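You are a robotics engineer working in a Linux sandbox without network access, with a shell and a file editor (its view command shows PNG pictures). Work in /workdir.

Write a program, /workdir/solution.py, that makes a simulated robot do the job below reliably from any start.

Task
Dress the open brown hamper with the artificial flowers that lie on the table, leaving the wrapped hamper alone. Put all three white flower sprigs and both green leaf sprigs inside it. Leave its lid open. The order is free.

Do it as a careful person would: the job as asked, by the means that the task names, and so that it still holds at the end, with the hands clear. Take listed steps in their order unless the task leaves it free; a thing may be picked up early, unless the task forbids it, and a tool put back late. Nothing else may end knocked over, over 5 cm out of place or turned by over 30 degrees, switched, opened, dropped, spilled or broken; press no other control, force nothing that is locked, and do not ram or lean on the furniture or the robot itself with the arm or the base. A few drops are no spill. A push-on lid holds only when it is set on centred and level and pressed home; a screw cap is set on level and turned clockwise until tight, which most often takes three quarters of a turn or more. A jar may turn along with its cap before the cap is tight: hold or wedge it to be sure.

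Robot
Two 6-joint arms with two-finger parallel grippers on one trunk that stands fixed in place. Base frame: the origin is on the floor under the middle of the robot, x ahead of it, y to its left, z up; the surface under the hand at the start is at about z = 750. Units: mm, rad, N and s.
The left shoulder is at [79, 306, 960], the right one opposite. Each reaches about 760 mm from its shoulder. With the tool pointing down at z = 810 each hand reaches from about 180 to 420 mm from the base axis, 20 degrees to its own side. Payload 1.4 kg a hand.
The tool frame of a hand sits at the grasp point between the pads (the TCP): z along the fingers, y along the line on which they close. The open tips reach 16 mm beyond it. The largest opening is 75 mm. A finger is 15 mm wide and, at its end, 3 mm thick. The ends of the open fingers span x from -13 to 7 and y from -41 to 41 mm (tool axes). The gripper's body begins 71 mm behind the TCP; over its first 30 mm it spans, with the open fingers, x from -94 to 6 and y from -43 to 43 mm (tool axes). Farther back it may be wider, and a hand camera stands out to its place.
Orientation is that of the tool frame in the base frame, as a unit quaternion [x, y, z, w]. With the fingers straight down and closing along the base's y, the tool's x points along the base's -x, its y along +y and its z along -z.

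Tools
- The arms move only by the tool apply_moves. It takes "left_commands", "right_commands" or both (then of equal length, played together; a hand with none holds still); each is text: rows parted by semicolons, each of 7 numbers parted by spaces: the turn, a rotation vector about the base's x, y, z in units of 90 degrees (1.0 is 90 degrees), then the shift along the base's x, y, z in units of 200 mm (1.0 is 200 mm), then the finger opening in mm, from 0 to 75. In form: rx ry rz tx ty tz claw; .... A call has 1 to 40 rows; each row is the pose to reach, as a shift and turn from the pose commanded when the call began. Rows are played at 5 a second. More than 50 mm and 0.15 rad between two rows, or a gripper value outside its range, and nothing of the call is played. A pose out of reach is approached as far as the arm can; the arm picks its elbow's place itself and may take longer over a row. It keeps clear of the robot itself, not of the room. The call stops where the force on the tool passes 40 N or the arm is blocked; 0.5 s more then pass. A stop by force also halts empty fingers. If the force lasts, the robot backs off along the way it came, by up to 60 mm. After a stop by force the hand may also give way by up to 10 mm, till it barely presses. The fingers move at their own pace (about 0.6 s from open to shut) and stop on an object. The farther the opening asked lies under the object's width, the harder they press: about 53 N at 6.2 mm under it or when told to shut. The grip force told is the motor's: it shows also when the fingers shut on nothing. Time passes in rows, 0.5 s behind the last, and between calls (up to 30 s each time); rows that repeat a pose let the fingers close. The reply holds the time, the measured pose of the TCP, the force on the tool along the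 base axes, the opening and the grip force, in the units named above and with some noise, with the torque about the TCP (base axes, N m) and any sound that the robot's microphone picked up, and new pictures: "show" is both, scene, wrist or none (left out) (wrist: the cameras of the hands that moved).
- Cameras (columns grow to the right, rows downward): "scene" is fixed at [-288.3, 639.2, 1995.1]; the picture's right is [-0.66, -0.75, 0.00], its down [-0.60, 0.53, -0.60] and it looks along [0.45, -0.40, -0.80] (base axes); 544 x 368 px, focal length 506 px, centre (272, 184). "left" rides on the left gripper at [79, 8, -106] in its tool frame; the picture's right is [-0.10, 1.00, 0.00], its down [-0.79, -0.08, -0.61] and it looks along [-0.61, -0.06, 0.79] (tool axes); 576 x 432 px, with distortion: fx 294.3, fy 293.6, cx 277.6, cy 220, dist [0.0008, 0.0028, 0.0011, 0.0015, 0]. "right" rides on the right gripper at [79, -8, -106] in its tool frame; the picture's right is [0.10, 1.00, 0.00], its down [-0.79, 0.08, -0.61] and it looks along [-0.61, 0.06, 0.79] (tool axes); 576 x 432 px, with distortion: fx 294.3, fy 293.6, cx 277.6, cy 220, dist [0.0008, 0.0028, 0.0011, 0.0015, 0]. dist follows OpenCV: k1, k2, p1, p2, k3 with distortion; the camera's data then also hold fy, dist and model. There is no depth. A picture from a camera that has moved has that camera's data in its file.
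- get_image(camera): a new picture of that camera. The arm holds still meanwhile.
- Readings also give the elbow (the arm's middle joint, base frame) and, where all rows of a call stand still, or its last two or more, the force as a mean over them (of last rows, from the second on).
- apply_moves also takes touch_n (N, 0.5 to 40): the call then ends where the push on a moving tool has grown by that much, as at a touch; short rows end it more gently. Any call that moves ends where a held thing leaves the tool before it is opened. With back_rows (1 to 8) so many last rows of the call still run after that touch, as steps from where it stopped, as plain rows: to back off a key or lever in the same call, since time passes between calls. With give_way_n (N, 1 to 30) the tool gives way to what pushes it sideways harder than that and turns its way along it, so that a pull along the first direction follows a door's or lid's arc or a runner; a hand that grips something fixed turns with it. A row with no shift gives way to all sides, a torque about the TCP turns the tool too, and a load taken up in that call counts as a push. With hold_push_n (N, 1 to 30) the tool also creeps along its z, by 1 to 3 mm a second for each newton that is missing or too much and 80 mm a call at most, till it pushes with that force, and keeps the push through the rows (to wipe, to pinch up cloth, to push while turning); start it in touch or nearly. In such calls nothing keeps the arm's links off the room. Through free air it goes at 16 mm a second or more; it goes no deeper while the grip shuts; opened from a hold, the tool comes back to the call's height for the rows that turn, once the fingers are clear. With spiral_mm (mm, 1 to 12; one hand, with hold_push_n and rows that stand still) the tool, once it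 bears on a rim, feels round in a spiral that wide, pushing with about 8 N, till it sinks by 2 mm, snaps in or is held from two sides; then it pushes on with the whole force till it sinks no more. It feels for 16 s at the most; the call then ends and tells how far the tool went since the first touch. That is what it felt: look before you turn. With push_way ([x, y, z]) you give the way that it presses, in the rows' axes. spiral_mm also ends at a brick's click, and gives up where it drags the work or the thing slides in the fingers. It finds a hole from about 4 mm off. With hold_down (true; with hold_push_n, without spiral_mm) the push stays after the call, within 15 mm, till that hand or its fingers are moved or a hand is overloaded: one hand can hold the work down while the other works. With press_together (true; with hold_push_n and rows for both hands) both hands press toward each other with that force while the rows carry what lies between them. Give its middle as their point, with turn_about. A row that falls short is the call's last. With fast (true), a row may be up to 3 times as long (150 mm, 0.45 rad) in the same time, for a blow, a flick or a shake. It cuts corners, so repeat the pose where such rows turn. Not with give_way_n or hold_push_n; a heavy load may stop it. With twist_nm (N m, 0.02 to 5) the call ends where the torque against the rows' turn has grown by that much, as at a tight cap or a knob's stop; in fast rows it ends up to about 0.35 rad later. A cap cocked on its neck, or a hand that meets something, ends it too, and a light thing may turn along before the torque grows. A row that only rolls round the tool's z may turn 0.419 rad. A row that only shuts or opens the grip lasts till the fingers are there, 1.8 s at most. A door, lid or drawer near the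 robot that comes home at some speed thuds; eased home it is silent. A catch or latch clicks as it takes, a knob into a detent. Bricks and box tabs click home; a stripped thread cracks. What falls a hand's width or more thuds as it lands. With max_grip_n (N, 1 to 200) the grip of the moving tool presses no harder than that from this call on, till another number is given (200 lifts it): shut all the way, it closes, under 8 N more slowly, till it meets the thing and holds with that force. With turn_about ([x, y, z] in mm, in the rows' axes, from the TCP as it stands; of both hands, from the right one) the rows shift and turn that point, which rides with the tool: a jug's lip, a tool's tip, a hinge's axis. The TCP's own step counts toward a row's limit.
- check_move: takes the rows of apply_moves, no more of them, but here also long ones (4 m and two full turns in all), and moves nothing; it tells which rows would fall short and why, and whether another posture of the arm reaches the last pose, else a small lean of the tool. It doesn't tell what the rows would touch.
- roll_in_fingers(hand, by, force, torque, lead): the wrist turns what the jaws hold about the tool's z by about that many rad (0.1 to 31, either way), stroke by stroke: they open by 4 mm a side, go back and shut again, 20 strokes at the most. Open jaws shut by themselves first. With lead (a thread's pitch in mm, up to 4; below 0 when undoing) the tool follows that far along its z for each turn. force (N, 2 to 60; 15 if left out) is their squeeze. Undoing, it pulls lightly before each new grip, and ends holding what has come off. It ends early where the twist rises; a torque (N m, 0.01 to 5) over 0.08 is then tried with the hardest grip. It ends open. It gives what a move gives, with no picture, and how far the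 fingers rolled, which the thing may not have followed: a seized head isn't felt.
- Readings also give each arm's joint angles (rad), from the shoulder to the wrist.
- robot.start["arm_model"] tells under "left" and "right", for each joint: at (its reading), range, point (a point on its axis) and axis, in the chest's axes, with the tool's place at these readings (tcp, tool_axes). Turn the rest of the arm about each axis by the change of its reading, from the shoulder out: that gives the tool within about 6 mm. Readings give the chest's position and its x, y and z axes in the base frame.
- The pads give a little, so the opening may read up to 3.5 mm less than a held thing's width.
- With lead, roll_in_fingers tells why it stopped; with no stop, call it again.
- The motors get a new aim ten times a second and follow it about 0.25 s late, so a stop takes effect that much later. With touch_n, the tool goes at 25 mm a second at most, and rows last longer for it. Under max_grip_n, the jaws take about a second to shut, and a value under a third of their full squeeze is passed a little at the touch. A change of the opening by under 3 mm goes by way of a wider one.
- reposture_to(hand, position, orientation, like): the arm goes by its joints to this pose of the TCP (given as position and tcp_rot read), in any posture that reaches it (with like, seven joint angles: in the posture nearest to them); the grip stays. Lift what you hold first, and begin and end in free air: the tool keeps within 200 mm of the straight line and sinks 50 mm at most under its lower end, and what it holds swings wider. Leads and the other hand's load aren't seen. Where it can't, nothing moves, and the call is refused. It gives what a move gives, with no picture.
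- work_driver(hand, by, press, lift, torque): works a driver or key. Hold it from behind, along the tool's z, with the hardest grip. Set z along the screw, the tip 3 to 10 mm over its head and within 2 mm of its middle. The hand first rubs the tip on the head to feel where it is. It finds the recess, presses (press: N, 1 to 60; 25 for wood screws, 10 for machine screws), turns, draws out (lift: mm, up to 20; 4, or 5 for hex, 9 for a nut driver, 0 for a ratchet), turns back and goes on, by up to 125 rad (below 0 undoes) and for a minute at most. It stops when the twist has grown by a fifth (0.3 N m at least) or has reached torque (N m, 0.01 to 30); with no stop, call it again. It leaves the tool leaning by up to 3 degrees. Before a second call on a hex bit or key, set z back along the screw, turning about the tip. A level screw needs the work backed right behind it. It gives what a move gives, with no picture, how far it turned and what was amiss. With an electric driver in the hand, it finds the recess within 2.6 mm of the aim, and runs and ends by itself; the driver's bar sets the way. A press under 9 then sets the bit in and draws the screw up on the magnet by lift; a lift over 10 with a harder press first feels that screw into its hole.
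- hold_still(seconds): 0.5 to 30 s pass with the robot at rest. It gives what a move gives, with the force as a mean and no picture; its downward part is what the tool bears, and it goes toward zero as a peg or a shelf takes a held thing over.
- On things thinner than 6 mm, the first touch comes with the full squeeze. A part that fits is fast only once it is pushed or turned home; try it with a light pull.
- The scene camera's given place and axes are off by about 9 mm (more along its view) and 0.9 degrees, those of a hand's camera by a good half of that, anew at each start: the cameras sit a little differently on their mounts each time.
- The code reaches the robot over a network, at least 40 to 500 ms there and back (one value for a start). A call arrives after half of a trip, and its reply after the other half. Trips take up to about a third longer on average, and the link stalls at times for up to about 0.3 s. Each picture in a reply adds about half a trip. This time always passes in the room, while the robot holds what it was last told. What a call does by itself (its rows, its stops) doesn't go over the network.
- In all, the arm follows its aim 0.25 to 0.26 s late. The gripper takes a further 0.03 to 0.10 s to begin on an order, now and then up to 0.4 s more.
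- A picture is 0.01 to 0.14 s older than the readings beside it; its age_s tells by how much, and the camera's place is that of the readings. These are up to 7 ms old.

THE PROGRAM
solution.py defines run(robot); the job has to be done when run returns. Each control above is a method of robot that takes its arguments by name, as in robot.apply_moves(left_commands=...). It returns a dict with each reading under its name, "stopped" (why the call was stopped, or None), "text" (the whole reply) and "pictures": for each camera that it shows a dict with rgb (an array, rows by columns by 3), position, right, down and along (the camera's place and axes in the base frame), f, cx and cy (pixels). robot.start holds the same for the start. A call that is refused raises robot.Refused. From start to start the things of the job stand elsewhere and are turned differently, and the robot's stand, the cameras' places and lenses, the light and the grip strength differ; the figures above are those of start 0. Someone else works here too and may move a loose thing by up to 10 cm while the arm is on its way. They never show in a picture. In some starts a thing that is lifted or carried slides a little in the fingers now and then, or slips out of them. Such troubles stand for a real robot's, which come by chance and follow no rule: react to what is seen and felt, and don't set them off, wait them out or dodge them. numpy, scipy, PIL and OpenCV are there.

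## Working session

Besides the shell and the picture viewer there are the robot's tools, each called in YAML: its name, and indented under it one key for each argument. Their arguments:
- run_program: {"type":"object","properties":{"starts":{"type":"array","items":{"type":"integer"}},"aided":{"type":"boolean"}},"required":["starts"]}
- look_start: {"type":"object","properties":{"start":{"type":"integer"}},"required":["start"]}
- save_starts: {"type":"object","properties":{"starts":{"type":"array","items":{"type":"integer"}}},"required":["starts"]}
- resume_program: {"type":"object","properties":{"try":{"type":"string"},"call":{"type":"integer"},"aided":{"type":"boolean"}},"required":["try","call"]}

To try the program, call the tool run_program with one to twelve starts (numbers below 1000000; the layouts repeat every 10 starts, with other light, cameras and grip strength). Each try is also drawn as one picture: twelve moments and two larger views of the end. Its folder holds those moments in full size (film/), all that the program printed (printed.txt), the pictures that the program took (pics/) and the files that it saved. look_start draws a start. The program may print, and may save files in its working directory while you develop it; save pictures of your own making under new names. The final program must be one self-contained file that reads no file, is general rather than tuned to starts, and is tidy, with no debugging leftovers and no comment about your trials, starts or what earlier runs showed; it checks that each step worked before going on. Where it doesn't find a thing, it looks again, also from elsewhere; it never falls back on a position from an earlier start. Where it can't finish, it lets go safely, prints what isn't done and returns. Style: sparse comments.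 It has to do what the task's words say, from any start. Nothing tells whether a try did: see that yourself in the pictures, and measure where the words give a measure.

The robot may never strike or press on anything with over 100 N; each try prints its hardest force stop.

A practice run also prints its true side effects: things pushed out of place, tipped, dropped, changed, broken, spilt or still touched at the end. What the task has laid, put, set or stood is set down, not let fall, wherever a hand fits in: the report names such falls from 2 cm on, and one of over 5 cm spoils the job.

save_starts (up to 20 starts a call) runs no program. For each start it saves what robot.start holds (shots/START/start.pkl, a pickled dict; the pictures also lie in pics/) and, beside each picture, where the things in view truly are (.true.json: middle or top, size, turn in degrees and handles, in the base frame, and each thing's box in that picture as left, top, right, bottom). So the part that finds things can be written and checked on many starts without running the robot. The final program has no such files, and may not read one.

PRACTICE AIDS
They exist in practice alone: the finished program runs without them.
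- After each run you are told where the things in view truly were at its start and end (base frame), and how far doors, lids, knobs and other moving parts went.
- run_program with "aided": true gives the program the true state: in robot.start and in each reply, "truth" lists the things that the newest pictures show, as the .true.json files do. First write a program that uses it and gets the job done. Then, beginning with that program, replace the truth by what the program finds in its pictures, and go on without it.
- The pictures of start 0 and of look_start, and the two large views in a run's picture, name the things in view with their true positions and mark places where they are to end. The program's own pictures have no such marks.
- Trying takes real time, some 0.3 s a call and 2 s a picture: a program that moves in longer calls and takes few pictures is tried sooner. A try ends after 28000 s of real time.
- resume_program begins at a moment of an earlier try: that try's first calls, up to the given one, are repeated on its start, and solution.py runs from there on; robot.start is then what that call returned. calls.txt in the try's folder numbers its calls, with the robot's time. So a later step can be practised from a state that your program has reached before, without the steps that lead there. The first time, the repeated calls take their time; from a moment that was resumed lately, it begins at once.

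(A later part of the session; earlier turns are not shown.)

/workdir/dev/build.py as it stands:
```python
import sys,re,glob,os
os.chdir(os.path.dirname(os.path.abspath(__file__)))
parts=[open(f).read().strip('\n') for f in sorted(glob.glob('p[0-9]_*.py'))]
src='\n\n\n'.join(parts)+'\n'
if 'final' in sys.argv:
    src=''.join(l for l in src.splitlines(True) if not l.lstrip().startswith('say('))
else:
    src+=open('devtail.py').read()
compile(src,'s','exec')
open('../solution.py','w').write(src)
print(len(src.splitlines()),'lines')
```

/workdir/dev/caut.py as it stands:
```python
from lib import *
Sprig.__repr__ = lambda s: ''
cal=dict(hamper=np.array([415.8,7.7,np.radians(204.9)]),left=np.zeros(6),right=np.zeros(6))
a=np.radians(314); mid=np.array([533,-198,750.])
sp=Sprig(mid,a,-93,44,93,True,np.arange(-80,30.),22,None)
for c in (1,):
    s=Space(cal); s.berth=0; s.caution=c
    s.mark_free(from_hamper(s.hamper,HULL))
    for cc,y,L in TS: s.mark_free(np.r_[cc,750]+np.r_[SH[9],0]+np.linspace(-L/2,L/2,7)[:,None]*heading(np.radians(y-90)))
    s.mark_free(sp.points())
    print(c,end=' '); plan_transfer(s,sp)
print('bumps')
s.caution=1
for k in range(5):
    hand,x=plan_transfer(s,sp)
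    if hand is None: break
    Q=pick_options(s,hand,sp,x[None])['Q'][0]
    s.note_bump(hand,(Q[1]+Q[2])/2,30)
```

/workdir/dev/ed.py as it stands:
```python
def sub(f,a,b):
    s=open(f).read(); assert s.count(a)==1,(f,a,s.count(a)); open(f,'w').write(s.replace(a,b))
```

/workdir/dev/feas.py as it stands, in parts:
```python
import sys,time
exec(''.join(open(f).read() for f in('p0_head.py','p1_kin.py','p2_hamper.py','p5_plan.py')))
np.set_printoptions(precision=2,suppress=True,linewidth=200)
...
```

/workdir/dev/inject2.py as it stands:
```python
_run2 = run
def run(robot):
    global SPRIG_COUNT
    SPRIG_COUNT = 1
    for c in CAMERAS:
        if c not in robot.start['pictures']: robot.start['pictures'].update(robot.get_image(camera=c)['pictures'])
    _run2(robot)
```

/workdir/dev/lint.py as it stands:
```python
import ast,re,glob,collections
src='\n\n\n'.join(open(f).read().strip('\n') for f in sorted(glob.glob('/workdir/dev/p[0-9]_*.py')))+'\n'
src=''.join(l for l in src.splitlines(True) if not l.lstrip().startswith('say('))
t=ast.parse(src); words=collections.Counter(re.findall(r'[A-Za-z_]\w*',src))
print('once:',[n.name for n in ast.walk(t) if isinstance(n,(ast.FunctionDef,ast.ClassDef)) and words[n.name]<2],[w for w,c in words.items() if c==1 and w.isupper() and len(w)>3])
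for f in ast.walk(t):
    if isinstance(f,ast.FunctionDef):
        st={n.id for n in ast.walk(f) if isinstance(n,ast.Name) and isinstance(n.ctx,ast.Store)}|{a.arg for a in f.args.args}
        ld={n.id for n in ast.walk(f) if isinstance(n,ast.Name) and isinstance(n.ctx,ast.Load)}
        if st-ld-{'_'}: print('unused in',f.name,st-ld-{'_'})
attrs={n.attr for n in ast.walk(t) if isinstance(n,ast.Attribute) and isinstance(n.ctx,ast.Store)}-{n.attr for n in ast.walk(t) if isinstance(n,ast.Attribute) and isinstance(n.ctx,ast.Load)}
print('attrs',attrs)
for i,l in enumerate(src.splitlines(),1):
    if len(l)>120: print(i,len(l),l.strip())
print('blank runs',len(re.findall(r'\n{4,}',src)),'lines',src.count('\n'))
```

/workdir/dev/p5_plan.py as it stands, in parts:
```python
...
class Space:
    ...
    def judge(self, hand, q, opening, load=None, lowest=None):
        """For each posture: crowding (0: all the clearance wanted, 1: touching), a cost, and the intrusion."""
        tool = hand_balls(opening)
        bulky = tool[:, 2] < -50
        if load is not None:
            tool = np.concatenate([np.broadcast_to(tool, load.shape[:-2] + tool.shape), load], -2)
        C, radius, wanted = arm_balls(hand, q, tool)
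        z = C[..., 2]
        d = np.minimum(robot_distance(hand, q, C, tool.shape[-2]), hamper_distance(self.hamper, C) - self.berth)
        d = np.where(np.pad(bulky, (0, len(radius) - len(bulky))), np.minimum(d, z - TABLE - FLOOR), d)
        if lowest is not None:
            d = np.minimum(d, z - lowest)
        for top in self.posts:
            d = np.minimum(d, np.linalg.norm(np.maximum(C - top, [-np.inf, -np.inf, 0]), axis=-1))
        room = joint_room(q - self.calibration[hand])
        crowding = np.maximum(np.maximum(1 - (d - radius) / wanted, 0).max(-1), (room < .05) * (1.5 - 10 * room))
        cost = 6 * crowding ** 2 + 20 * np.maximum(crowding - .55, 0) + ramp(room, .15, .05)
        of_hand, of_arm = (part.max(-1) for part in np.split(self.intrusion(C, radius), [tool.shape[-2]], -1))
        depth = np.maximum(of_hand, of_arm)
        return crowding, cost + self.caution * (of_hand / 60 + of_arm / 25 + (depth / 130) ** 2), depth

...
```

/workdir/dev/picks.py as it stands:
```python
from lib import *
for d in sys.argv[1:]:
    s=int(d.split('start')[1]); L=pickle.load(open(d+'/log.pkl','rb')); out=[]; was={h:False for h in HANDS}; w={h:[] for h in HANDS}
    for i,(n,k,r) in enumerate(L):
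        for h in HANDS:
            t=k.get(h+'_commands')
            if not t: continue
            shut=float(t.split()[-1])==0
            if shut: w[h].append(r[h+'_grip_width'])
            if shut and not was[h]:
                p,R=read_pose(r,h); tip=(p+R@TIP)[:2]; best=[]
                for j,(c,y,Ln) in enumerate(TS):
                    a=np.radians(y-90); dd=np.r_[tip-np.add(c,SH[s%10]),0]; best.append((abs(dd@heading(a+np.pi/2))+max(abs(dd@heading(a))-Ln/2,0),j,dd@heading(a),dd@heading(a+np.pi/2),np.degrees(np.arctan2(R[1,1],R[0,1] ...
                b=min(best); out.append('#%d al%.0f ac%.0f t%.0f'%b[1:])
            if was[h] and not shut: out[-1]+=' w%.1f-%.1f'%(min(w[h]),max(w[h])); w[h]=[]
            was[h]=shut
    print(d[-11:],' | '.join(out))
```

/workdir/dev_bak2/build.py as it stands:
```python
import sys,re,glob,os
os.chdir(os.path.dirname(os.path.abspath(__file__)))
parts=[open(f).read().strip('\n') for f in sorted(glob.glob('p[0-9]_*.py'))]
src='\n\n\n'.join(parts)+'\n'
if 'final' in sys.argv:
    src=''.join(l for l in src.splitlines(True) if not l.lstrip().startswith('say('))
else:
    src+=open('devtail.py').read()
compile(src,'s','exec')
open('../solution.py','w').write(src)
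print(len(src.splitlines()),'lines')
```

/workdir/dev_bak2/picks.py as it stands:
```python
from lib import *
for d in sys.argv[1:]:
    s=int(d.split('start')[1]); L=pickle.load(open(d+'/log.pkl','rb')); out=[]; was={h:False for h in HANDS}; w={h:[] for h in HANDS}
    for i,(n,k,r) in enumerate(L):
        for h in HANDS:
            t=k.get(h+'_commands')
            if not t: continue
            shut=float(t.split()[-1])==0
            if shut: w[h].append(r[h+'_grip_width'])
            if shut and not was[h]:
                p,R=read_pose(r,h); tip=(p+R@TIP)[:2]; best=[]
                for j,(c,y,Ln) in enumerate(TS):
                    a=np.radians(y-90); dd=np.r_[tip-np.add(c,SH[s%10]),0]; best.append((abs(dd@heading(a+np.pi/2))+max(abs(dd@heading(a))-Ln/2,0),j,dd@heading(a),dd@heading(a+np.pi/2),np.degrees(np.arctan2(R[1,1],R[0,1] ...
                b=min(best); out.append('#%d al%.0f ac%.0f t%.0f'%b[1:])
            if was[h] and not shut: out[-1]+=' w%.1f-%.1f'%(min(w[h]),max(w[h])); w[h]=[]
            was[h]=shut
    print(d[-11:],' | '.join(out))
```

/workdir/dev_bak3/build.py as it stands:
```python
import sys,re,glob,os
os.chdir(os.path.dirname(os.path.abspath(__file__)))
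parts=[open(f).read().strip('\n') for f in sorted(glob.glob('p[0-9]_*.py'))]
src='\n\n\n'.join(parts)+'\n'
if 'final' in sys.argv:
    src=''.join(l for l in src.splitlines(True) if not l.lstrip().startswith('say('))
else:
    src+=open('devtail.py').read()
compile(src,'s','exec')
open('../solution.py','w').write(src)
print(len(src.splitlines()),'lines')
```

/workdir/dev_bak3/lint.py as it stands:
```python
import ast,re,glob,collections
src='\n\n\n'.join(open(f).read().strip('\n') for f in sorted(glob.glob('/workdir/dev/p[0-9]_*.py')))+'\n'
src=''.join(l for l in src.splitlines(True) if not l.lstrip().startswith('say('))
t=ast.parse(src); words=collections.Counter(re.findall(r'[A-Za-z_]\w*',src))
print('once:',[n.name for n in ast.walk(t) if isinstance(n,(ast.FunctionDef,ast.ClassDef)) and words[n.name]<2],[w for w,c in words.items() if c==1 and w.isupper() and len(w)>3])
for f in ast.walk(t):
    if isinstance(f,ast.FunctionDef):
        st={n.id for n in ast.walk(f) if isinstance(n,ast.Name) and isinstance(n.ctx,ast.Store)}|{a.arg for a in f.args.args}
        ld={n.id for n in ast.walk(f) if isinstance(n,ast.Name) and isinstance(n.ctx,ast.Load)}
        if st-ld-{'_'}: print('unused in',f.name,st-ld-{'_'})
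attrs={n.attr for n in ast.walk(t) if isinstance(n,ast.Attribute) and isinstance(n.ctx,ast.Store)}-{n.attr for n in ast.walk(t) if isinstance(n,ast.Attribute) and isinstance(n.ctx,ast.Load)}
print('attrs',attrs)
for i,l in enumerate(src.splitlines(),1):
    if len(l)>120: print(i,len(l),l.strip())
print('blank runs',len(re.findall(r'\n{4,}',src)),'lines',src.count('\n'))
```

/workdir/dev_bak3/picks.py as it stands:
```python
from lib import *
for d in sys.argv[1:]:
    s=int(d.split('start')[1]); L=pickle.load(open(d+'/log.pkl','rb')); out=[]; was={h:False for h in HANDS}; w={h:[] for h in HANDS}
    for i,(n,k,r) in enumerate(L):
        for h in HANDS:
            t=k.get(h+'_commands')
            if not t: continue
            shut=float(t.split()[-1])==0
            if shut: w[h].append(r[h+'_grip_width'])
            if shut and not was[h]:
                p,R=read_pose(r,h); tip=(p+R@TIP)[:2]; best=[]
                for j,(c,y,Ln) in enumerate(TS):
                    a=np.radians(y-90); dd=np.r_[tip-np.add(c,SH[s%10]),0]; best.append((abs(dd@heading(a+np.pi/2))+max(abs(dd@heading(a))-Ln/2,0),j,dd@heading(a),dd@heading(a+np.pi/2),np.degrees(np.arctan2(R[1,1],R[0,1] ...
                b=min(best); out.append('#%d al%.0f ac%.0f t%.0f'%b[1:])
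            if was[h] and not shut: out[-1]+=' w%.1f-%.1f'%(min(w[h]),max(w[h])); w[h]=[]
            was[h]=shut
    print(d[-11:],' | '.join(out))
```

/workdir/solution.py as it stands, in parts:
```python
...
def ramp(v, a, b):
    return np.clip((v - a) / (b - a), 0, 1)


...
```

```bash
cd /workdir/runs/017_start89; cut -c1-200 say.txt | head -120
```

```text
[0 t0] locate [423.7  17.    3.6] 0.4751787632703781
[0 t0] found []
[0 t0] found [<[ 563. -213.] a316 L132 st83 r22>]
[0 t0] look right gain 0.80 cost -15.8
[0 t0] path -0.00 -0.00 0.00
[1 t297] path -0.00 -0.00 0.00
[2 t302] hamper [406.9  14.2 205.5] share 0.96 [array([0., 0., 0., 0., 0., 0.]), array([ 0.4,  0.6,  0.3,  2.8, -1.2, -2.7])]
[2 t302] found []
[2 t302] look right gain 0.94 cost -17.9
[2 t302] path -0.00 -0.00 2.00
[3 t307] hamper [407.   12.4 205.8] share 0.96 [array([0., 0., 0., 0., 0., 0.]), array([ 0.5,  0.6,  0.2,  2.9, -0.9, -2.8])]
[3 t307] found [<[ 528. -194.] a315 L186 st136 r22 W>]
[3 t307] transfer right <[ 528. -194.] a315 L186 st136 r22 W> [62.6  0.8 -7.8 11.2  1.8] cost 2.6 False 0
[3 t307] path -0.00 -0.00 1.00
[4 t318] bump 28.0 [[ 557. -193.  930.]
 [ 590. -224.  948.]
 [ 580. -250. 1047.]]
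[6 t328] look right gain 0.89 cost -17.5
[6 t328] path -0.00 -0.00 0.00
[7 t333] hamper [408.1  10.5 205.8] share 0.96 [array([0., 0., 0., 0., 0., 0.]), array([ 0.5,  0.6,  0.2,  3. , -0.8, -3.1])]
[7 t333] found [<[ 529. -195.] a315 L185 st136 r22 W>]
[7 t333] transfer right <[ 529. -195.] a315 L185 st136 r22 W> [ 79.8   1.8  -7.5 -27.5   0. ] cost 9.3 False 2
[7 t333] path 0.93 0.00 0.00
[8 t348] hamper [409.   10.2 205.9] share 0.85 [array([0., 0., 0., 0., 0., 0.]), array([ 0.5,  0.5,  0.4,  2.9, -0.7, -3.1])]
[8 t348] match -2 0.04 [57. 57. 55. 49. 39.  7. 45. 44. 40. 48. 53.]
[8 t348] again (array([-1.1,  1.8,  0. ]), 0)
[8 t348] look right gain 0.89 cost -17.5
[8 t348] path 1.02 -0.00 0.05
[9 t354] hamper [408.5  10.2 205.9] share 0.95 [array([0., 0., 0., 0., 0., 0.]), array([ 0.5,  0.5,  0.5,  3.1, -0.5, -3.4])]
[9 t354] found [<[ 528. -194.] a315 L183 st136 r22>]
[9 t354] look right gain 0.83 cost -15.6
[9 t354] path -0.00 -0.00 3.00
[11 t365] hamper [407.8  14.4 205.8] share 0.98 [array([0., 0., 0., 0., 0., 0.]), array([ 0.4,  0.5,  0.4,  3.3, -0.5, -3.7])]
[11 t365] found [<[ 530. -185.] a315 L189 st139 r22 W>]
[11 t365] transfer right <[ 530. -185.] a315 L189 st139 r22 W> [ 84.    1.7  -4.1 -22.7   4.8] cost 7.9 False 2
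[11 t365] path 0.48 0.33 0.00
[13 t388] hamper [408.1  13.7 205.8] share 0.86 [array([0., 0., 0., 0., 0., 0.]), array([ 0.5,  0.5,  0.4,  3.3, -0.4, -3.6])]
[13 t388] match 2 0.08 [69. 67. 61. 56. 51.  9. 41. 47. 40. 46. 52.]
[13 t388] again (array([-3.3, -6.2,  0. ]), 1)
[13 t388] look right gain 0.85 cost -16.5
[13 t388] path -0.00 -0.00 1.00
[14 t393] hamper [407.6  12.4 205.6] share 0.97 [array([0., 0., 0., 0., 0., 0.]), array([ 0.5,  0.5,  0.4,  3. , -0.5, -3.4])]
[14 t393] found [<[ 526. -190.] a316 L186 st137 r22 W>]
[14 t393] transfer right <[ 526. -190.] a316 L186 st137 r22 W> [ 87.6   1.9  -8.8 -28.    0. ] cost 9.7 False 2
[14 t393] path 0.84 0.23 1.02
[15 t409] hamper [408.3  12.1 205.7] share 0.89 [array([0., 0., 0., 0., 0., 0.]), array([ 0.6,  0.5,  0.5,  3. , -0.5, -3.4])]
[15 t409] match 2 0.04 [62. 60. 56. 51. 45.  5. 40. 47. 42. 51. 57.]
[15 t409] again (array([ 1.7, -1.2,  0. ]), 0)
[16 t412] hamper [407.5  11.5 205.6] share 0.73 [array([0., 0., 0., 0., 0., 0.]), array([ 0.6,  0.5,  0.4,  3.1, -0.7, -3.4])]
[16 t412] match -2 0.05 [61. 56. 52. 52. 39.  7. 46. 46. 44. 53. 58.]
[16 t412] again (array([-2.3,  0.5,  0. ]), 0)
[16 t412] low [ 7.9  0.5 31.9] offset 0.0
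[17 t414] pressed [ 0.4 -0.5  6.1] [ 0.1 -0.5 20.2] [-12.2, -0.9, 17.1]
[18 t415] eased [-2.4  2.2  1.6] [-7.9, -1.5, 12.1]
[19 t416] grip 2.6 [ 2.1  2.4 -2.1]
[20 t419] place [10.7 -5.3 -1.   0.6  0.  -0.   0. ] cost 0.0 crowding -0.00
[20 t419] path 1.19 0.23 0.00
[20 t419] path 1.27 0.35 3.02
[20 t419] path 1.25 0.26 3.02
[20 t419] path 1.36 0.00 0.00
[25 t450] look right gain 0.47 cost -8.8
[25 t450] path 0.03 0.03 0.05
[26 t455] hamper [406.7  13.9 205.4] share 0.95 [array([0., 0., 0., 0., 0., 0.]), array([ 0.6,  1.1,  0.3,  2.9,  0. , -3. ])]
[26 t455] found [<[ 524. -191.] a314 L171 st124 r22>]
[26 t455] look right gain 0.70 cost -13.7
[26 t455] path -0.00 -0.00 1.98
[27 t461] hamper [406.7  14.1 205.5] share 0.95 [array([0., 0., 0., 0., 0., 0.]), array([ 0.6,  1.1,  0.2,  2.9, -0.2, -2.7])]
[27 t461] found [<[ 524. -187.] a314 L179 st133 r22 W>]
[27 t461] transfer right <[ 524. -187.] a314 L179 st133 r22 W> [ 88.8   1.9  -6.  -21.9   0. ] cost 6.9 False 1
[27 t461] path 0.76 0.00 5.00
[28 t475] hamper [408.5  13.8 205.7] share 0.89 [array([0., 0., 0., 0., 0., 0.]), array([ 0.7,  1. ,  0.3,  2.9, -0.1, -2.9])]
[28 t475] match 4 0.03 [67. 58. 51. 45. 42. 11. 29. 40. 36. 45. 50.]
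[28 t475] again (array([ 5.1, -0.7,  0. ]), -1)
[28 t475] look right gain 0.89 cost -17.5
[28 t475] path 0.00 -0.00 3.98
[29 t481] hamper [408.5  13.6 205.5] share 0.93 [array([0., 0., 0., 0., 0., 0.]), array([ 0.8,  1. ,  0.3,  2.7, -0.1, -2.9])]
[29 t481] found [<[ 529. -188.] a314 L181 st133 r22 W>]
[29 t481] transfer right <[ 529. -188.] a314 L181 st133 r22 W> [ 84.2   1.3  -4.5 -24.3   0.9] cost 7.9 False 2
[29 t481] path 0.63 0.06 0.00
[30 t496] hamper [409.2  13.8 205.7] share 0.91 [array([0., 0., 0., 0., 0., 0.]), array([ 0.8,  1. ,  0.3,  2.7, -0.1, -3. ])]
[30 t496] match 0 0.02 [51. 54. 52. 45. 39.  2. 40. 41. 39. 47. 54.]
[30 t496] again (array([1.1, 1. , 0. ]), 0)
[31 t499] hamper [408.4  13.5 205.6] share 0.79 [array([0., 0., 0., 0., 0., 0.]), array([ 0.8,  1. ,  0.3,  2.7, -0.1, -2.9])]
[31 t499] match -2 0.02 [52. 50. 51. 48. 39.  3. 41. 36. 41. 48. 53.]
[31 t499] again (array([-2.5,  0.4,  0. ]), 0)
[31 t499] low [ 6.3  0.3 33.1] offset 0.0
[32 t501] pressed [ 1.2 -0.2  2.5] [ 0.9 -0.4 16.6] [-9.4, -1.7, 13.8]
[33 t502] eased [ 0.4 -0.5  1.2] [-6.8, -1.9, 10.6]
[34 t503] STOP stopped in row 1 (right hand): the force on the tool passed its limit at 40 N (the readings are from after the stop); the commanded pose is now the measured one
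[35 t504] grip 2.6 [2.4 0.6 0.4]
[36 t507] place [ 6.8  8.3  1.8  1.1 -0.1 -1.9  1.6] cost 0.0 crowding -0.00
[36 t507] path 1.12 0.20 0.00
[36 t507] path 1.11 0.17 0.00
[36 t507] path 1.11 0.19 0.00
[36 t507] path 1.18 0.00 0.00
[41 t535] look right gain 0.47 cost -9.2
[41 t535] path -0.00 -0.00 0.05
[42 t540] hamper [408.4  14.4 205.5] share 0.87 [array([0., 0., 0., 0., 0., 0.]), array([ 0.9,  1.2,  0.3,  2.7,  0.1, -2.9])]
[42 t540] found [<[ 530. -181.] a315 L180 st133 r22>]
[42 t540] look left gain 0.85 cost -16.1
[42 t540] path -0.00 -0.00 2.70
[44 t554] path 0.17 0.17 5.00
[46 t567] hamper [409.5  13.5 205.4] share 0.93 [array([ 0.1,  0.3,  0.2,  1.2,  0.1, -1.8]), array([ 0.7,  1.3,  0.2,  2.7,  0.1, -2.9])]
[46 t567] found [<[ 550. -177.] a314 L148 st100 r22 W>, <[ 718. -545.] a291 L82 st49 r22>]
[46 t567] transfer right <[ 550. -177.] a314 L148 st100 r22 W> [ 85.4   1.   -0.3 -30.1   0.5] cost 10.8 False 3
[46 t567] path 0.30 0.30 1.11
[48 t595] path 0.58 0.00 3.98
[50 t608] hamper [410.3  13.6 205.6] share 0.95 [array([ 0.1,  0.3,  0.2,  1.2,  0.2, -1.8]), array([ 0.7,  1.2,  0.2,  2.6,  0.1, -3.1])]
[50 t608] match 10 0.08 [98. 94. 91. 81. 73. 40. 25. 54. 40. 52. 61.]
[50 t608] again (array([ -5.4, -19.4,   0. ]), 0)
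[50 t608] look right gain 0.93 cost -18.2
[50 t608] path 0.38 -0.00 0.00
[51 t612] hamper [409.5  14.5 205.5] share 0.90 [array([ 0.1,  0.3,  0.2,  1.2,  0.2, -1.8]), array([ 0.7,  1.2,  0.3,  2.7,  0.2, -3. ])]
[51 t612] found [<[ 531. -182.] a315 L180 st133 r22>]
[51 t612] look left gain 0.81 cost -15.3
[51 t612] path -0.00 -0.00 0.92
[53 t624] path 0.04 0.04 5.00
[55 t636] hamper [409.4  14.8 205.4] share 0.85 [array([ 0.2,  0.3,  0.3,  1.6,  0.4, -1.5]), array([ 0.7,  1.2,  0.2,  2.7,  0.2, -3. ])]
[55 t636] found [<[ 540. -169.] a314 L157 st112 r22 W>]
[55 t636] transfer right <[ 540. -169.] a314 L157 st112 r22 W> [ 89.1   1.5   0.9 -27.8   0. ] cost 9.2 False 2
```

View /workdir/runs/017_start89/film.png

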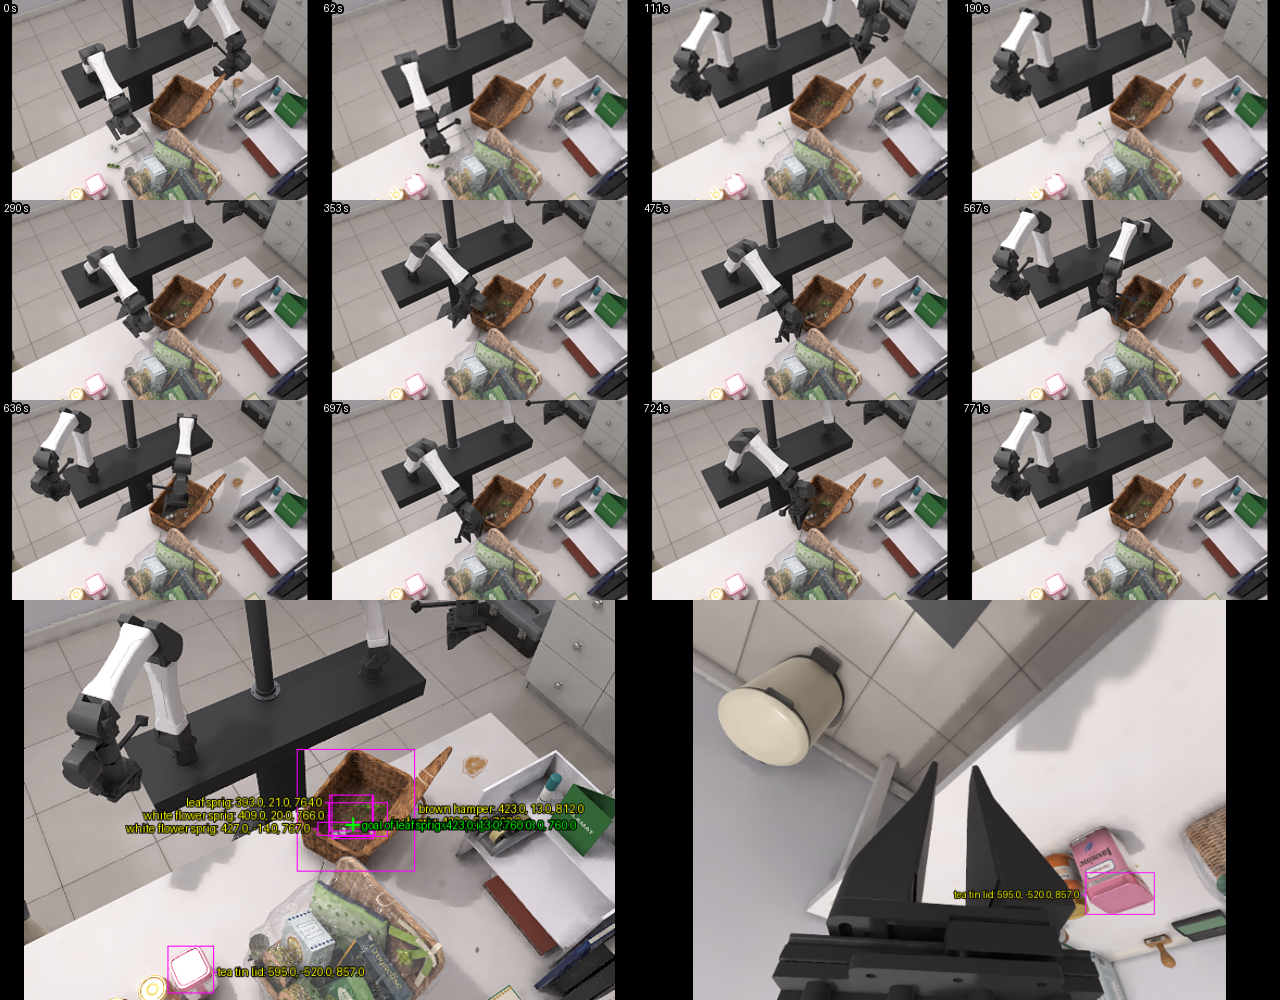

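```bash
cd /workdir/dev; export OMP_NUM_THREADS=1; python3 - <<'EOF'
from ed import sub
sub('p5_plan.py', """        for top in self.posts:
            d = np.minimum(d, np.linalg.norm(np.maximum(C - top, [-np.inf, -np.inf, 0]), axis=-1))
""", "")
sub('p5_plan.py', """        of_hand, of_arm = (part""", """        for top in self.posts:
            gap = np.linalg.norm(np.maximum(C - top, [-np.inf, -np.inf, 0]), axis=-1) - radius
            cost += 4 * ramp(gap.min(-1), 20, -30)
        of_hand, of_arm = (part""")
EOF
python3 caut.py; python3 build.py; cat inject2.py >> ../solution.py
```

```text
1 transfer right  [73.7  0.3 -5.  10.3  1.4] cost 3.1 False 0
bumps
transfer right  [75.8  0.7 -4.4 10.3  2.1] cost 3.2 False 0
bump 40.0 [[ 556. -199.  891.]
 [ 582. -225.  888.]
 [ 609. -252.  886.]
 [ 598. -261.  972.]]
transfer right  [56.5  0.5 -6.5 26.5  0.5] cost 10.6 False 3
bump 22.0155029296875 [[ 554. -285.  963.]
 [ 532. -286.  995.]]
transfer right  [100.    0.4  13.6  22.2   0.4] cost 16.3 False 5
bump 27.0 [[ 540. -311.  884.]]
transfer right  [98.8  0.7  3.5  3.7  1. ] cost 18.8 False 5
bump 64.98450088500977 [[ 613. -245.  981.]
 [ 597. -247. 1016.]]
transfer right  [100.    0.3  13.4  24.1   1.5] cost 19.6 False 5
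bump 27.0 [[ 538. -314.  881.]]
1451 lines
```

resume_program:
  try: "015_start89"
  call: 88

```text
start 89: the program ran to its end; ended at 398 s after 27 calls; force stops 0; side effects: none; picture: runs/018_start89/film.png
truly, at the start (base frame, mm): white flower sprig middle [478.0, 350.0, 757.0], turned 48.0 degrees; brown hamper middle [423.0, 13.0, 812.0], turned -154.0 degrees; white flower sprig middle [500.0, 302.0, 755.0], turned -90.0 degrees; white flower sprig middle [440.0, -302.0, 757.0], turned -3.0 degrees; leaf sprig middle [456.0, -200.0, 755.0], turned -90.0 degrees; leaf sprig middle [519.0, -339.0, 756.0], turned 4.0 degrees; brown hamper lid middle [544.0, 71.0, 971.0], turned to 110.0 degrees (shut 0.0, open 110.0); tea tin lid middle [595.0, -520.0, 857.0], turned -90.0 degrees; tape dispenser middle [695.0, 275.0, 895.0], turned -90.0 degrees; lemon tart box middle [703.0, -304.0, 887.0], turned 5.0 degrees; tea tin middle [595.0, -520.0, 806.0], turned -90.0 degrees; large brocade gift tub middle [704.0, -358.0, 900.0], turned 7.0 degrees; prayer mat case middle [705.0, -211.0, 954.0], turned 21.0 degrees; sponge middle [620.0, 510.0, 766.0]; glue stick middle [700.0, 340.0, 1009.0], turned -90.0 degrees; lid middle [595.0, -605.0, 849.0], turned -90.0 degrees
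truly, at the end (base frame, mm): white flower sprig middle [397.0, 11.0, 769.0], turned 31.0 degrees; brown hamper middle [423.0, 13.0, 812.0], turned -154.0 degrees; white flower sprig middle [426.0, -13.0, 767.0], turned -41.0 degrees; white flower sprig middle [435.0, 6.0, 770.0], turned -137.0 degrees; leaf sprig middle [382.0, 16.0, 762.0], turned -167.0 degrees; leaf sprig middle [416.0, 4.0, 763.0], turned -179.0 degrees; tea tin lid middle [595.0, -520.0, 857.0], turned -90.0 degrees
truly, parts that move: brown hamper lid turns from 0 (shut) to 110 (open) degrees: 110 at the start, 110 to 110 on the way, 110 at the end; packed hamper lid turns from 0 (shut) to 110 (open) degrees: 109.5 at the start, 109.5 to 109.5 on the way, 109.5 at the end
Step given up: the hand met something on its way down
Done: the sprigs are in the hamper
```

```bash
cd /workdir/dev; export OMP_NUM_THREADS=1; python3 picks.py ../runs/00[6-8]_* ../runs/01[2-4]_* 2>&1 | cut -c1-220; grep -h "Step given" ../runs/00[4-8]_*/printed.txt ../runs/01[2-4]_*/printed.txt | sort | uniq -c
```

```text
006_start21 #2 al-2 ac-10 t2 w2.8-2.8 | #0 al-49 ac-2 t-1 w2.8-2.8 | #1 al4 ac3 t-2 w2.5-2.5 | #4 al-10 ac0 t-1 w2.5-2.5 | #3 al-12 ac-4 t0 w2.5-2.5
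006_start23 #0 al-4 ac5 t-3 w2.7-2.7 | #3 al2 ac-1 t0 w2.3-2.3 | #1 al-2 ac-2 t-4 w2.3-2.3 | #2 al17 ac5 t3 w2.7-2.7 | #4 al13 ac-3 t1 w2.7-2.7
006_start25 #2 al8 ac-3 t1 w2.6-2.6 | #3 al11 ac-5 t-2 w2.2-2.2 | #4 al-2 ac2 t-2 w2.6-2.6 | #0 al30 ac-3 t-3 w2.6-2.6 | #1 al14 ac5 t-4 w2.2-2.2
006_start27 
007_start32 #2 al-8 ac-16 t-3 w2.5-2.7 | #0 al-4 ac-1 t-2 w2.7-2.7 | #1 al20 ac2 t-3 w2.5-2.5 | #4 al-4 ac2 t-5 w2.7-2.7 | #3 al-9 ac-3 t-5 w2.5-2.5
007_start34 #2 al4 ac-6 t1 w2.5-2.9 | #4 al-9 ac1 t-2 w2.5-2.5 | #3 al24 ac3 t-3 w2.5-2.5 | #0 al-13 ac2 t-1 w2.5-2.9 | #1 al20 ac6 t-2 w2.9-2.9
007_start36 #2 al3 ac4 t1 w2.6-2.6 | #4 al7 ac1 t-2 w2.6-2.6 | #3 al6 ac-4 t-1 w2.4-2.4 | #0 al8 ac4 t-4 w2.6-2.6 | #1 al3 ac17 t-4 w2.4-2.4
007_start37 #2 al-9 ac2 t2 w2.8-2.8 | #0 al9 ac2 t-1 w2.5-2.5 | #1 al22 ac0 t-1 w2.5-2.5 | #3 al-2 ac-7 t-0 w2.5-2.5 | #4 al2 ac4 t-1 w2.8-2.8 | #1 al6 ac-1 t-0 w2.5-2.5
007_start38 #2 al-3 ac-10 t3 w2.4-2.4 | #0 al-33 ac-4 t3 w2.4-2.8 | #1 al10 ac6 t0 w2.4-2.4 | #3 al-4 ac4 t1 w2.4-2.4 | #4 al5 ac3 t0 w2.4-2.4
007_start39 #2 al-8 ac-1 t-2 w2.7-2.7 | #3 al-1 ac2 t-3 w2.3-2.3 | #4 al-6 ac0 t-4 w2.7-2.7 | #0 al-0 ac-10 t-5 w2.7-2.7 | #1 al8 ac20 t-10 w2.3-2.3
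008_start27 #2 al-12 ac11 t2 w2.7-2.7 | #0 al21 ac-3 t-1 w2.6-6.1 | #3 al3 ac-1 t-0 w2.6-2.6 | #1 al-5 ac7 t-3 w2.6-2.6 | #4 al2 ac15 t-1 w2.7-2.7
008_start40 #0 al-9 ac-2 t-1 w2.9-2.9 | #1 al9 ac-6 t-5 w2.5-2.5 | #4 al-3 ac0 t-0 w2.9-2.9 | #3 al6 ac-10 t2 w2.5-2.5 | #2 al-13 ac-9 t2 w2.9-2.9
008_start43 #0 al-3 ac4 t-4 w2.6-2.6 | #2 al30 ac-17 t4 w2.6-2.6 | #4 al-9 ac-2 t1 w2.6-2.6 | #2 al-79 ac8 t-89 w2.4-2.4 | #1 al7 ac3 t-6 w2.4-2.4
008_start45 #2 al-2 ac-10 t1 w2.5-2.8 | #4 al0 ac3 t-1 w2.5-2.5 | #3 al3 ac-3 t-1 w2.5-2.5 | #0 al-4 ac2 t-3 w2.5-2.8 | #1 al5 ac7 t-3 w2.5-2.5
12_start105 #2 al4 ac-8 t0 w2.5-2.5 | #3 al-23 ac0 t-1 w2.5-2.5 | #4 al7 ac1 t-2 w2.5-2.8 | #0 al7 ac3 t-3 w2.5-2.5 | #1 al2 ac5 t-2 w2.5-2.5
12_start106 #2 al7 ac-2 t1 w2.5-2.5 | #3 al6 ac-2 t-1 w2.5-2.5 | #4 al4 ac2 t-2 w2.5-2.5 | #0 al6 ac1 t-4 w2.5-2.5 | #1 al4 ac5 t-4 w2.5-2.5
12_start118 #2 al-5 ac-11 t3 w2.4-2.4 | #0 al-26 ac1 t4 w2.4-2.4 | #1 al5 ac-1 t6 w2.4-2.4 | #4 al2 ac3 t1 w2.4-2.4 | #3 al-6 ac-4 t1 w2.4-2.4
12_start123 #0 al18 ac10 t-4 w2.8-2.8 | #2 al-83 ac5 t-89 w2.5-2.5 | #1 al3 ac3 t-3 w2.5-2.5 | #2 al19 ac-7 t3 w2.8-2.8 | #4 al-2 ac-1 t1 w2.5-2.5
012_start13 #0 al1 ac-1 t-3 w2.8-2.8 | #1 al7 ac15 t-9 w2.4-2.4 | #2 al6 ac-9 t2 w2.8-2.8 | #3 al20 ac-6 t1 w2.4-2.4 | #4 al-9 ac2 t1 w2.8-2.8
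12_start140 #0 al-5 ac3 t-1 w2.8-2.8 | #1 al9 ac13 t-1 w2.5-2.5 | #4 al6 ac6 t2 w2.8-2.8 | #3 al31 ac2 t1 w2.8-2.8 | #2 al-3 ac-10 t3 w2.8-2.8
013_start52 #2 al-19 ac-16 t-3 w2.5-2.5 | #0 al-2 ac4 t-1 w2.8-2.8 | #1 al4 ac5 t0 w2.5-2.5 | #4 al32 ac14 t-5 w2.8-2.8 | #3 al-2 ac-21 t-4 w0.0-0.0 | #3 al-6 ac-28 t-5 w0.0-0.0 | #3 al-2 ac7 t8 w2.5-2.5
013_start54 #2 al4 ac-13 t1 w2.6-2.6 | #4 al2 ac3 t-1 w2.6-2.6 | #3 al8 ac-0 t-2 w2.2-2.2 | #0 al16 ac9 t-1 w2.6-2.6 | #1 al8 ac2 t0 w2.6-2.6
013_start59 #2 al8 ac8 t-2 w2.8-2.8 | #3 al1 ac-7 t-2 w2.4-2.4 | #0 al11 ac-6 t-4 w2.8-2.8 | #4 al1 ac0 t-5 w2.8-2.8 | #1 al9 ac6 t-6 w2.4-2.4
014_start52 #2 al-9 ac-13 t-4 w2.8-2.8 | #0 al-14 ac3 t-2 w2.8-2.8 | #1 al8 ac2 t-2 w2.5-2.5 | #3 al-10 ac-12 t-4 w2.5-2.5 | #4 al32 ac6 t-5 w2.5-2.5
014_start61 #2 al-2 ac2 t1 w2.8-2.8 | #0 al-53 ac2 t-1 w2.8-2.8 | #1 al7 ac1 t-1 w2.5-2.5 | #4 al7 ac2 t-1 w2.8-2.8 | #3 al8 ac-6 t0 w2.5-2.5
014_start64 #2 al2 ac-12 t0 w2.6-2.6 | #4 al10 ac3 t-1 w2.6-2.6 | #3 al15 ac4 t-3 w2.2-2.2 | #0 al13 ac1 t-1 w2.6-2.6 | #1 al9 ac5 t-2 w2.6-2.6
014_start67 #2 al-8 ac2 t2 w2.8-2.8 | #0 al2 ac-4 t-1 w2.5-2.5 | #1 al2 ac6 t1 w2.5-2.5 | #4 al-1 ac-1 t-0 w2.8-2.8 | #3 al11 ac-9 t0 w2.5-2.5
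014_start70 #0 al-1 ac4 t-0 w2.7-2.7 | #2 al-7 ac3 t2 w2.7-2.7 | #3 al1 ac-11 t1 w2.3-2.3 | #1 al11 ac-0 t-2 w2.3-2.3 | #4 al7 ac-1 t0 w2.7-2.7
014_start78 #2 al-1 ac-11 t4 w2.5-2.5 | #4 al2 ac-0 t2 w2.5-2.5 | #3 al-3 ac-6 t3 w2.3-2.3 | #0 al-33 ac0 t4 w2.5-2.5 | #1 al-5 ac3 t4 w2.3-2.3
      1 Step given up: no clear path for the left arm
      1 Step given up: no room for the hand at the sprig
      2 Step given up: the fingers missed the stem
```

```bash
cd /workdir/dev; export OMP_NUM_THREADS=1; timeout 570 python3 events.py 77 6 2>&1 | cut -c1-420
```

```text
0 sprig 3 [-10.  72.] -0.12 300 RESULT 0 318 None 5 t275 calls 87 pics 49 cpu 73 {'joint': 9, 'self': (39, 83), 'hamper': (12, 76), 'organiser': (21, 3), 'wrapped': (40, 1), 'tin': (41, 44), 'jar': (111, 44), 'arms': (183, 71)} falls [3, 3, 6, 5, 3] ['Done: the sprigs are in the hamper']
1 hamper [71. 52.] -0.09 0 held RESULT 3 791 None 5 t270 calls 85 pics 49 cpu 56 {'joint': 9, 'self': (43, 40), 'hamper': (8, 81), 'organiser': (35, 27), 'wrapped': (56, 63), 'tin': (42, 76), 'jar': (128, 76), 'arms': (156, 72)} falls [5, 4, 9, 5, 16] ['Done: the sprigs are in the hamper']
2 slip 3 200 RESULT 7 870 None 5 t323 calls 98 pics 58 cpu 97 {'joint': 9, 'self': (37, 36), 'hamper': (10, 55), 'organiser': (5, 88, 'l38', 'place/hover/travel', '[618 305 949]'), 'wrapped': (48, 70), 'tin': (43, 69), 'jar': (128, 71), 'arms': (264, 3)} falls [5, 6, 7, 205, 6, 9] ['Step given up: the sprig slipped out of the fingers', 'Done: the sprigs are in the hamper']
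3 sprig 4 [-41.  17.] -0.35 110 RESULT 4 727 None 5 t265 calls 83 pics 51 cpu 63 {'joint': 6, 'self': (18, 48), 'hamper': (9, 20), 'organiser': (12, 71, 'l26', 'pick', '[574 303 944]'), 'wrapped': (78, 24), 'tin': (111, 38), 'jar': (179, 38), 'arms': (351, 78)} falls [2, 6, 4, 7, 7] ['Done: the sprigs are in the hamper']
4 hamper [ 35. -24.] -0.21 0 4 RESULT 0 937 None 5 t263 calls 83 pics 49 cpu 60 {'joint': 9, 'self': (34, 64), 'hamper': (13, 36), 'organiser': (17, 3), 'wrapped': (34, 1), 'tin': (43, 74), 'jar': (129, 73), 'arms': (239, 48)} falls [2, 2, 7, 2, 12] ['Done: the sprigs are in the hamper']
5 slip 3 250 RESULT 2 809 None 5 t344 calls 100 pics 61 cpu 71 {'joint': 9, 'self': (36, 98), 'hamper': (7, 1), 'organiser': (43, 60), 'wrapped': (59, 77), 'tin': (39, 79), 'jar': (113, 76), 'arms': (178, 4)} falls [7, 4, 5, 6, 6] ['Done: the sprigs are in the hamper']
```

```bash
cd /workdir/dev; export OMP_NUM_THREADS=1; python3 build.py final; python3 lint.py; grep -nE "say\(|pickle|open\(|trial|start [0-9]|debug|TODO|test" ../solution.py; grep -n "#" ../solution.py; sed -n '/^class Space/,/^def stroke/p' ../solution.py; sed -n '/    def pick(/,/    def carry/p' ../solution.py; cp ../solution.py /tmp/final_v1.py; md5sum ../solution.py
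```

```text
1407 lines
once: ['__getitem__'] ['MORPH_ELLIPSE', 'INTER_AREA', 'WARP_INVERSE_MAP']
attrs set()
blank runs 0 lines 1407
46:# ---------------------------------------------------------------- arm
53:STAND, MAST = (115., 892.), (-75., 35.)  # front and top; x and radius
153:# ---------------------------------------------------------------- hamper
155:# The hamper's own frame: origin on the table under its middle, the lid on the -x side.
225:# ---------------------------------------------------------------- pictures
482:# ---------------------------------------------------------------- sprigs
672:# ---------------------------------------------------------------- planning
712:        self.berth = 30.  # kept from the hamper, on top of the clearance, till a hand has seen it
924:# ---------------------------------------------------------------- moving
1034:# ---------------------------------------------------------------- the job
class Space:
    """What is known about the room round the arms, and what it costs to be somewhere in it."""

    def __init__(self, calibration):
        self.calibration = calibration
        self.caution, self.posts = 1., []
        self.berth = 30.  # kept from the hamper, on top of the clearance, till a hand has seen it
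        self.free = np.zeros(MAP_SIZE, np.uint8)
        self.mark_free(np.array([[240, -620], [240, 620]]))

    @property
    def hamper(self):
        return self.calibration['hamper']

    def mark_free(self, points):
        """The space over these points, and from there back to the robot, is taken to hold nothing else."""
        points = np.vstack([points[:, :2] + shift for shift in ([0, 0], [-40, 45], [-40, -45])])
        outline = np.vstack([points, points * [0, 1] - [200, 0], points * [0, .5] - [200, 0]])
        cells = np.round((outline - MAP_CORNER) / MAP_STEP).astype(np.int32)
        cv2.fillConvexPoly(self.free, cv2.convexHull(cells), 1)
        self.beyond = MAP_STEP * (cv2.distanceTransform(1 - self.free, cv2.DIST_L2, 5)
                                  - cv2.distanceTransform(self.free, cv2.DIST_L2, 5))

    def intrusion(self, C, radius):
        """How far each ball reaches into space that isn't known to be free."""
        cell = np.clip(((C[..., :2] - MAP_CORNER) / MAP_STEP).astype(int), 0, np.array(MAP_SIZE[::-1]) - 1)
        depth = self.beyond[cell[..., 1], cell[..., 0]] + radius + 8
        return np.maximum(depth, 0) * ramp(C[..., 2] - radius, 1130, 1080)

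    def note_bump(self, hand, q, opening):
        """What an arm has met is taken to stand, like posts, where the arm reaches farthest into the unknown."""
        tool = hand_balls(opening)
        C, radius, _ = arm_balls(hand, q, tool[tool[:, 2] < -30])
        depth = self.intrusion(C, radius)
        self.posts += list(C[depth > .7 * depth.max()])
        self.caution = 2.

    def judge(self, hand, q, opening, load=None, lowest=None):
        """For each posture: crowding (0: all the clearance wanted, 1: touching), a cost, and the intrusion."""
        tool = hand_balls(opening)
        bulky = tool[:, 2] < -50
        if load is not None:
            tool = np.concatenate([np.broadcast_to(tool, load.shape[:-2] + tool.shape), load], -2)
        C, radius, wanted = arm_balls(hand, q, tool)
        z = C[..., 2]
        d = np.minimum(robot_distance(hand, q, C, tool.shape[-2]), hamper_distance(self.hamper, C) - self.berth)
        d = np.where(np.pad(bulky, (0, len(radius) - len(bulky))), np.minimum(d, z - TABLE - FLOOR), d)
        if lowest is not None:
            d = np.minimum(d, z - lowest)
        room = joint_room(q - self.calibration[hand])
        crowding = np.maximum(np.maximum(1 - (d - radius) / wanted, 0).max(-1), (room < .05) * (1.5 - 10 * room))
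        cost = 6 * crowding ** 2 + 20 * np.maximum(crowding - .55, 0) + ramp(room, .15, .05)
        for top in self.posts:
            gap = np.linalg.norm(np.maximum(C - top, [-np.inf, -np.inf, 0]), axis=-1) - radius
            cost += 4 * ramp(gap.min(-1), 20, -30)
        of_hand, of_arm = (part.max(-1) for part in np.split(self.intrusion(C, radius), [tool.shape[-2]], -1))
        depth = np.maximum(of_hand, of_arm)
        return crowding, cost + self.caution * (of_hand / 60 + of_arm / 25 + (depth / 130) ** 2), depth

    def judge_stroke(self, hand, Q, opening, load=None):
        """The same for strokes of several postures each; those out of reach are not looked at further."""
        room = joint_room(Q - self.calibration[hand]).min(1)
        crowding, cost = 5 - room, 300 - 100 * room
        ok = room > .05
        if ok.any():
            if load is not None and load.ndim == 3:
                load = load[ok, None]
            crowding[ok], cost[ok], _ = (value.max(1) for value in self.judge(hand, Q[ok], opening, load))
        return crowding, cost


def stroke(hand, tip, R, heights, lean):
    def pick(self, hand, sprig, x):
        """Take the sprig by its stem; returns how it is held."""
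        arms = self.arms
        opening = np.clip(2 * sprig.room - 14, 16, GRASP_OPENING)

        def plan():
            option = pick_options(self.space, hand, sprig, x[None])
            if option['crowding'][0] > CROWDED + .1:
                raise Trouble('no room for the hand at the sprig')
            return option['Q'][0], option['hold'][0], option['tip'][0]

        def seen_again(tolerance):
            self.fit_hamper(self.new_views())
            view = self.views[hand]
            again = match_sprig(sprig, TopView(view, self.calibration.camera(view), TABLE), spot, tolerance)
            if again is None:
                self.note_sprigs(view)
                self.suspect(spot)
                raise Trouble('the sprig is not where it was')
            return again

        Q, hold, spot = plan()
        arms.travel(hand, Q[-1], 50, show='both')
        sprig = seen_again(25)
        Q, hold, spot = plan()
        try:
            arms.follow(hand, Q[:0:-1], opening, GENTLE, show='wrist')
            if arms.reply['stopped'] or np.linalg.norm(arms.lag(hand)) > 18:
                self.space.note_bump(hand, arms.posture(hand), opening)
                raise Trouble('the hand met something on its way down')
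            sprig = seen_again(12)
            side = forward(hand, Q[0])['R'][:, 1] * [1, 1, 0]
            offset = finger_offset(self.views[hand], opening)
            sprig = replace(sprig, origin=sprig.origin - offset * side)
            Q, hold, spot = plan()
            self.pinch(hand, spot, forward(hand, Q[0])['R'], opening)
        except Trouble:
            self.awkward.append(sprig.origin)
            arms.grip(hand, opening)
            arms.follow(hand, Q[2:], opening, GENTLE, trust=0)
            raise
        arms.follow(hand, Q[1:], 0, GENTLE, trust=0)
        if not arms.holding(hand):
            arms.follow(hand, Q[2:], opening, GENTLE)
        self.check_held(hand)
        return Q, hold

    def pinch(self, hand, spot, R, opening):
        """Go down till the fingertips bear lightly on the table, and shut them on the stem."""
        arms = self.arms
        for heights, trust in (([14, -14], 1.), ([-24], 0.)):
            arms.follow(hand, tip_posture(hand, spot + np.outer(heights, UP), R), opening, 6, trust)
            if arms.reply['stopped'] or arms.lag(hand)[2] > 6:
                break
        if arms.tip(hand)[2] > TABLE + 16:
            self.space.note_bump(hand, arms.posture(hand), opening)
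            raise Trouble('the fingers did not get down to the table')
        self.calibration.touch(hand, arms.read(hand))
        arms.ease(hand, 5 + opening / 2 * abs(R[2, 1]))
        arms.grip(hand, 0)
        if not arms.holding(hand):
            raise Trouble('the fingers missed the stem')

    def carry(self, hand, goal, hold, show='none'):
704d8f19b11d93e08066e83fc693e1d5  ../solution.py
```

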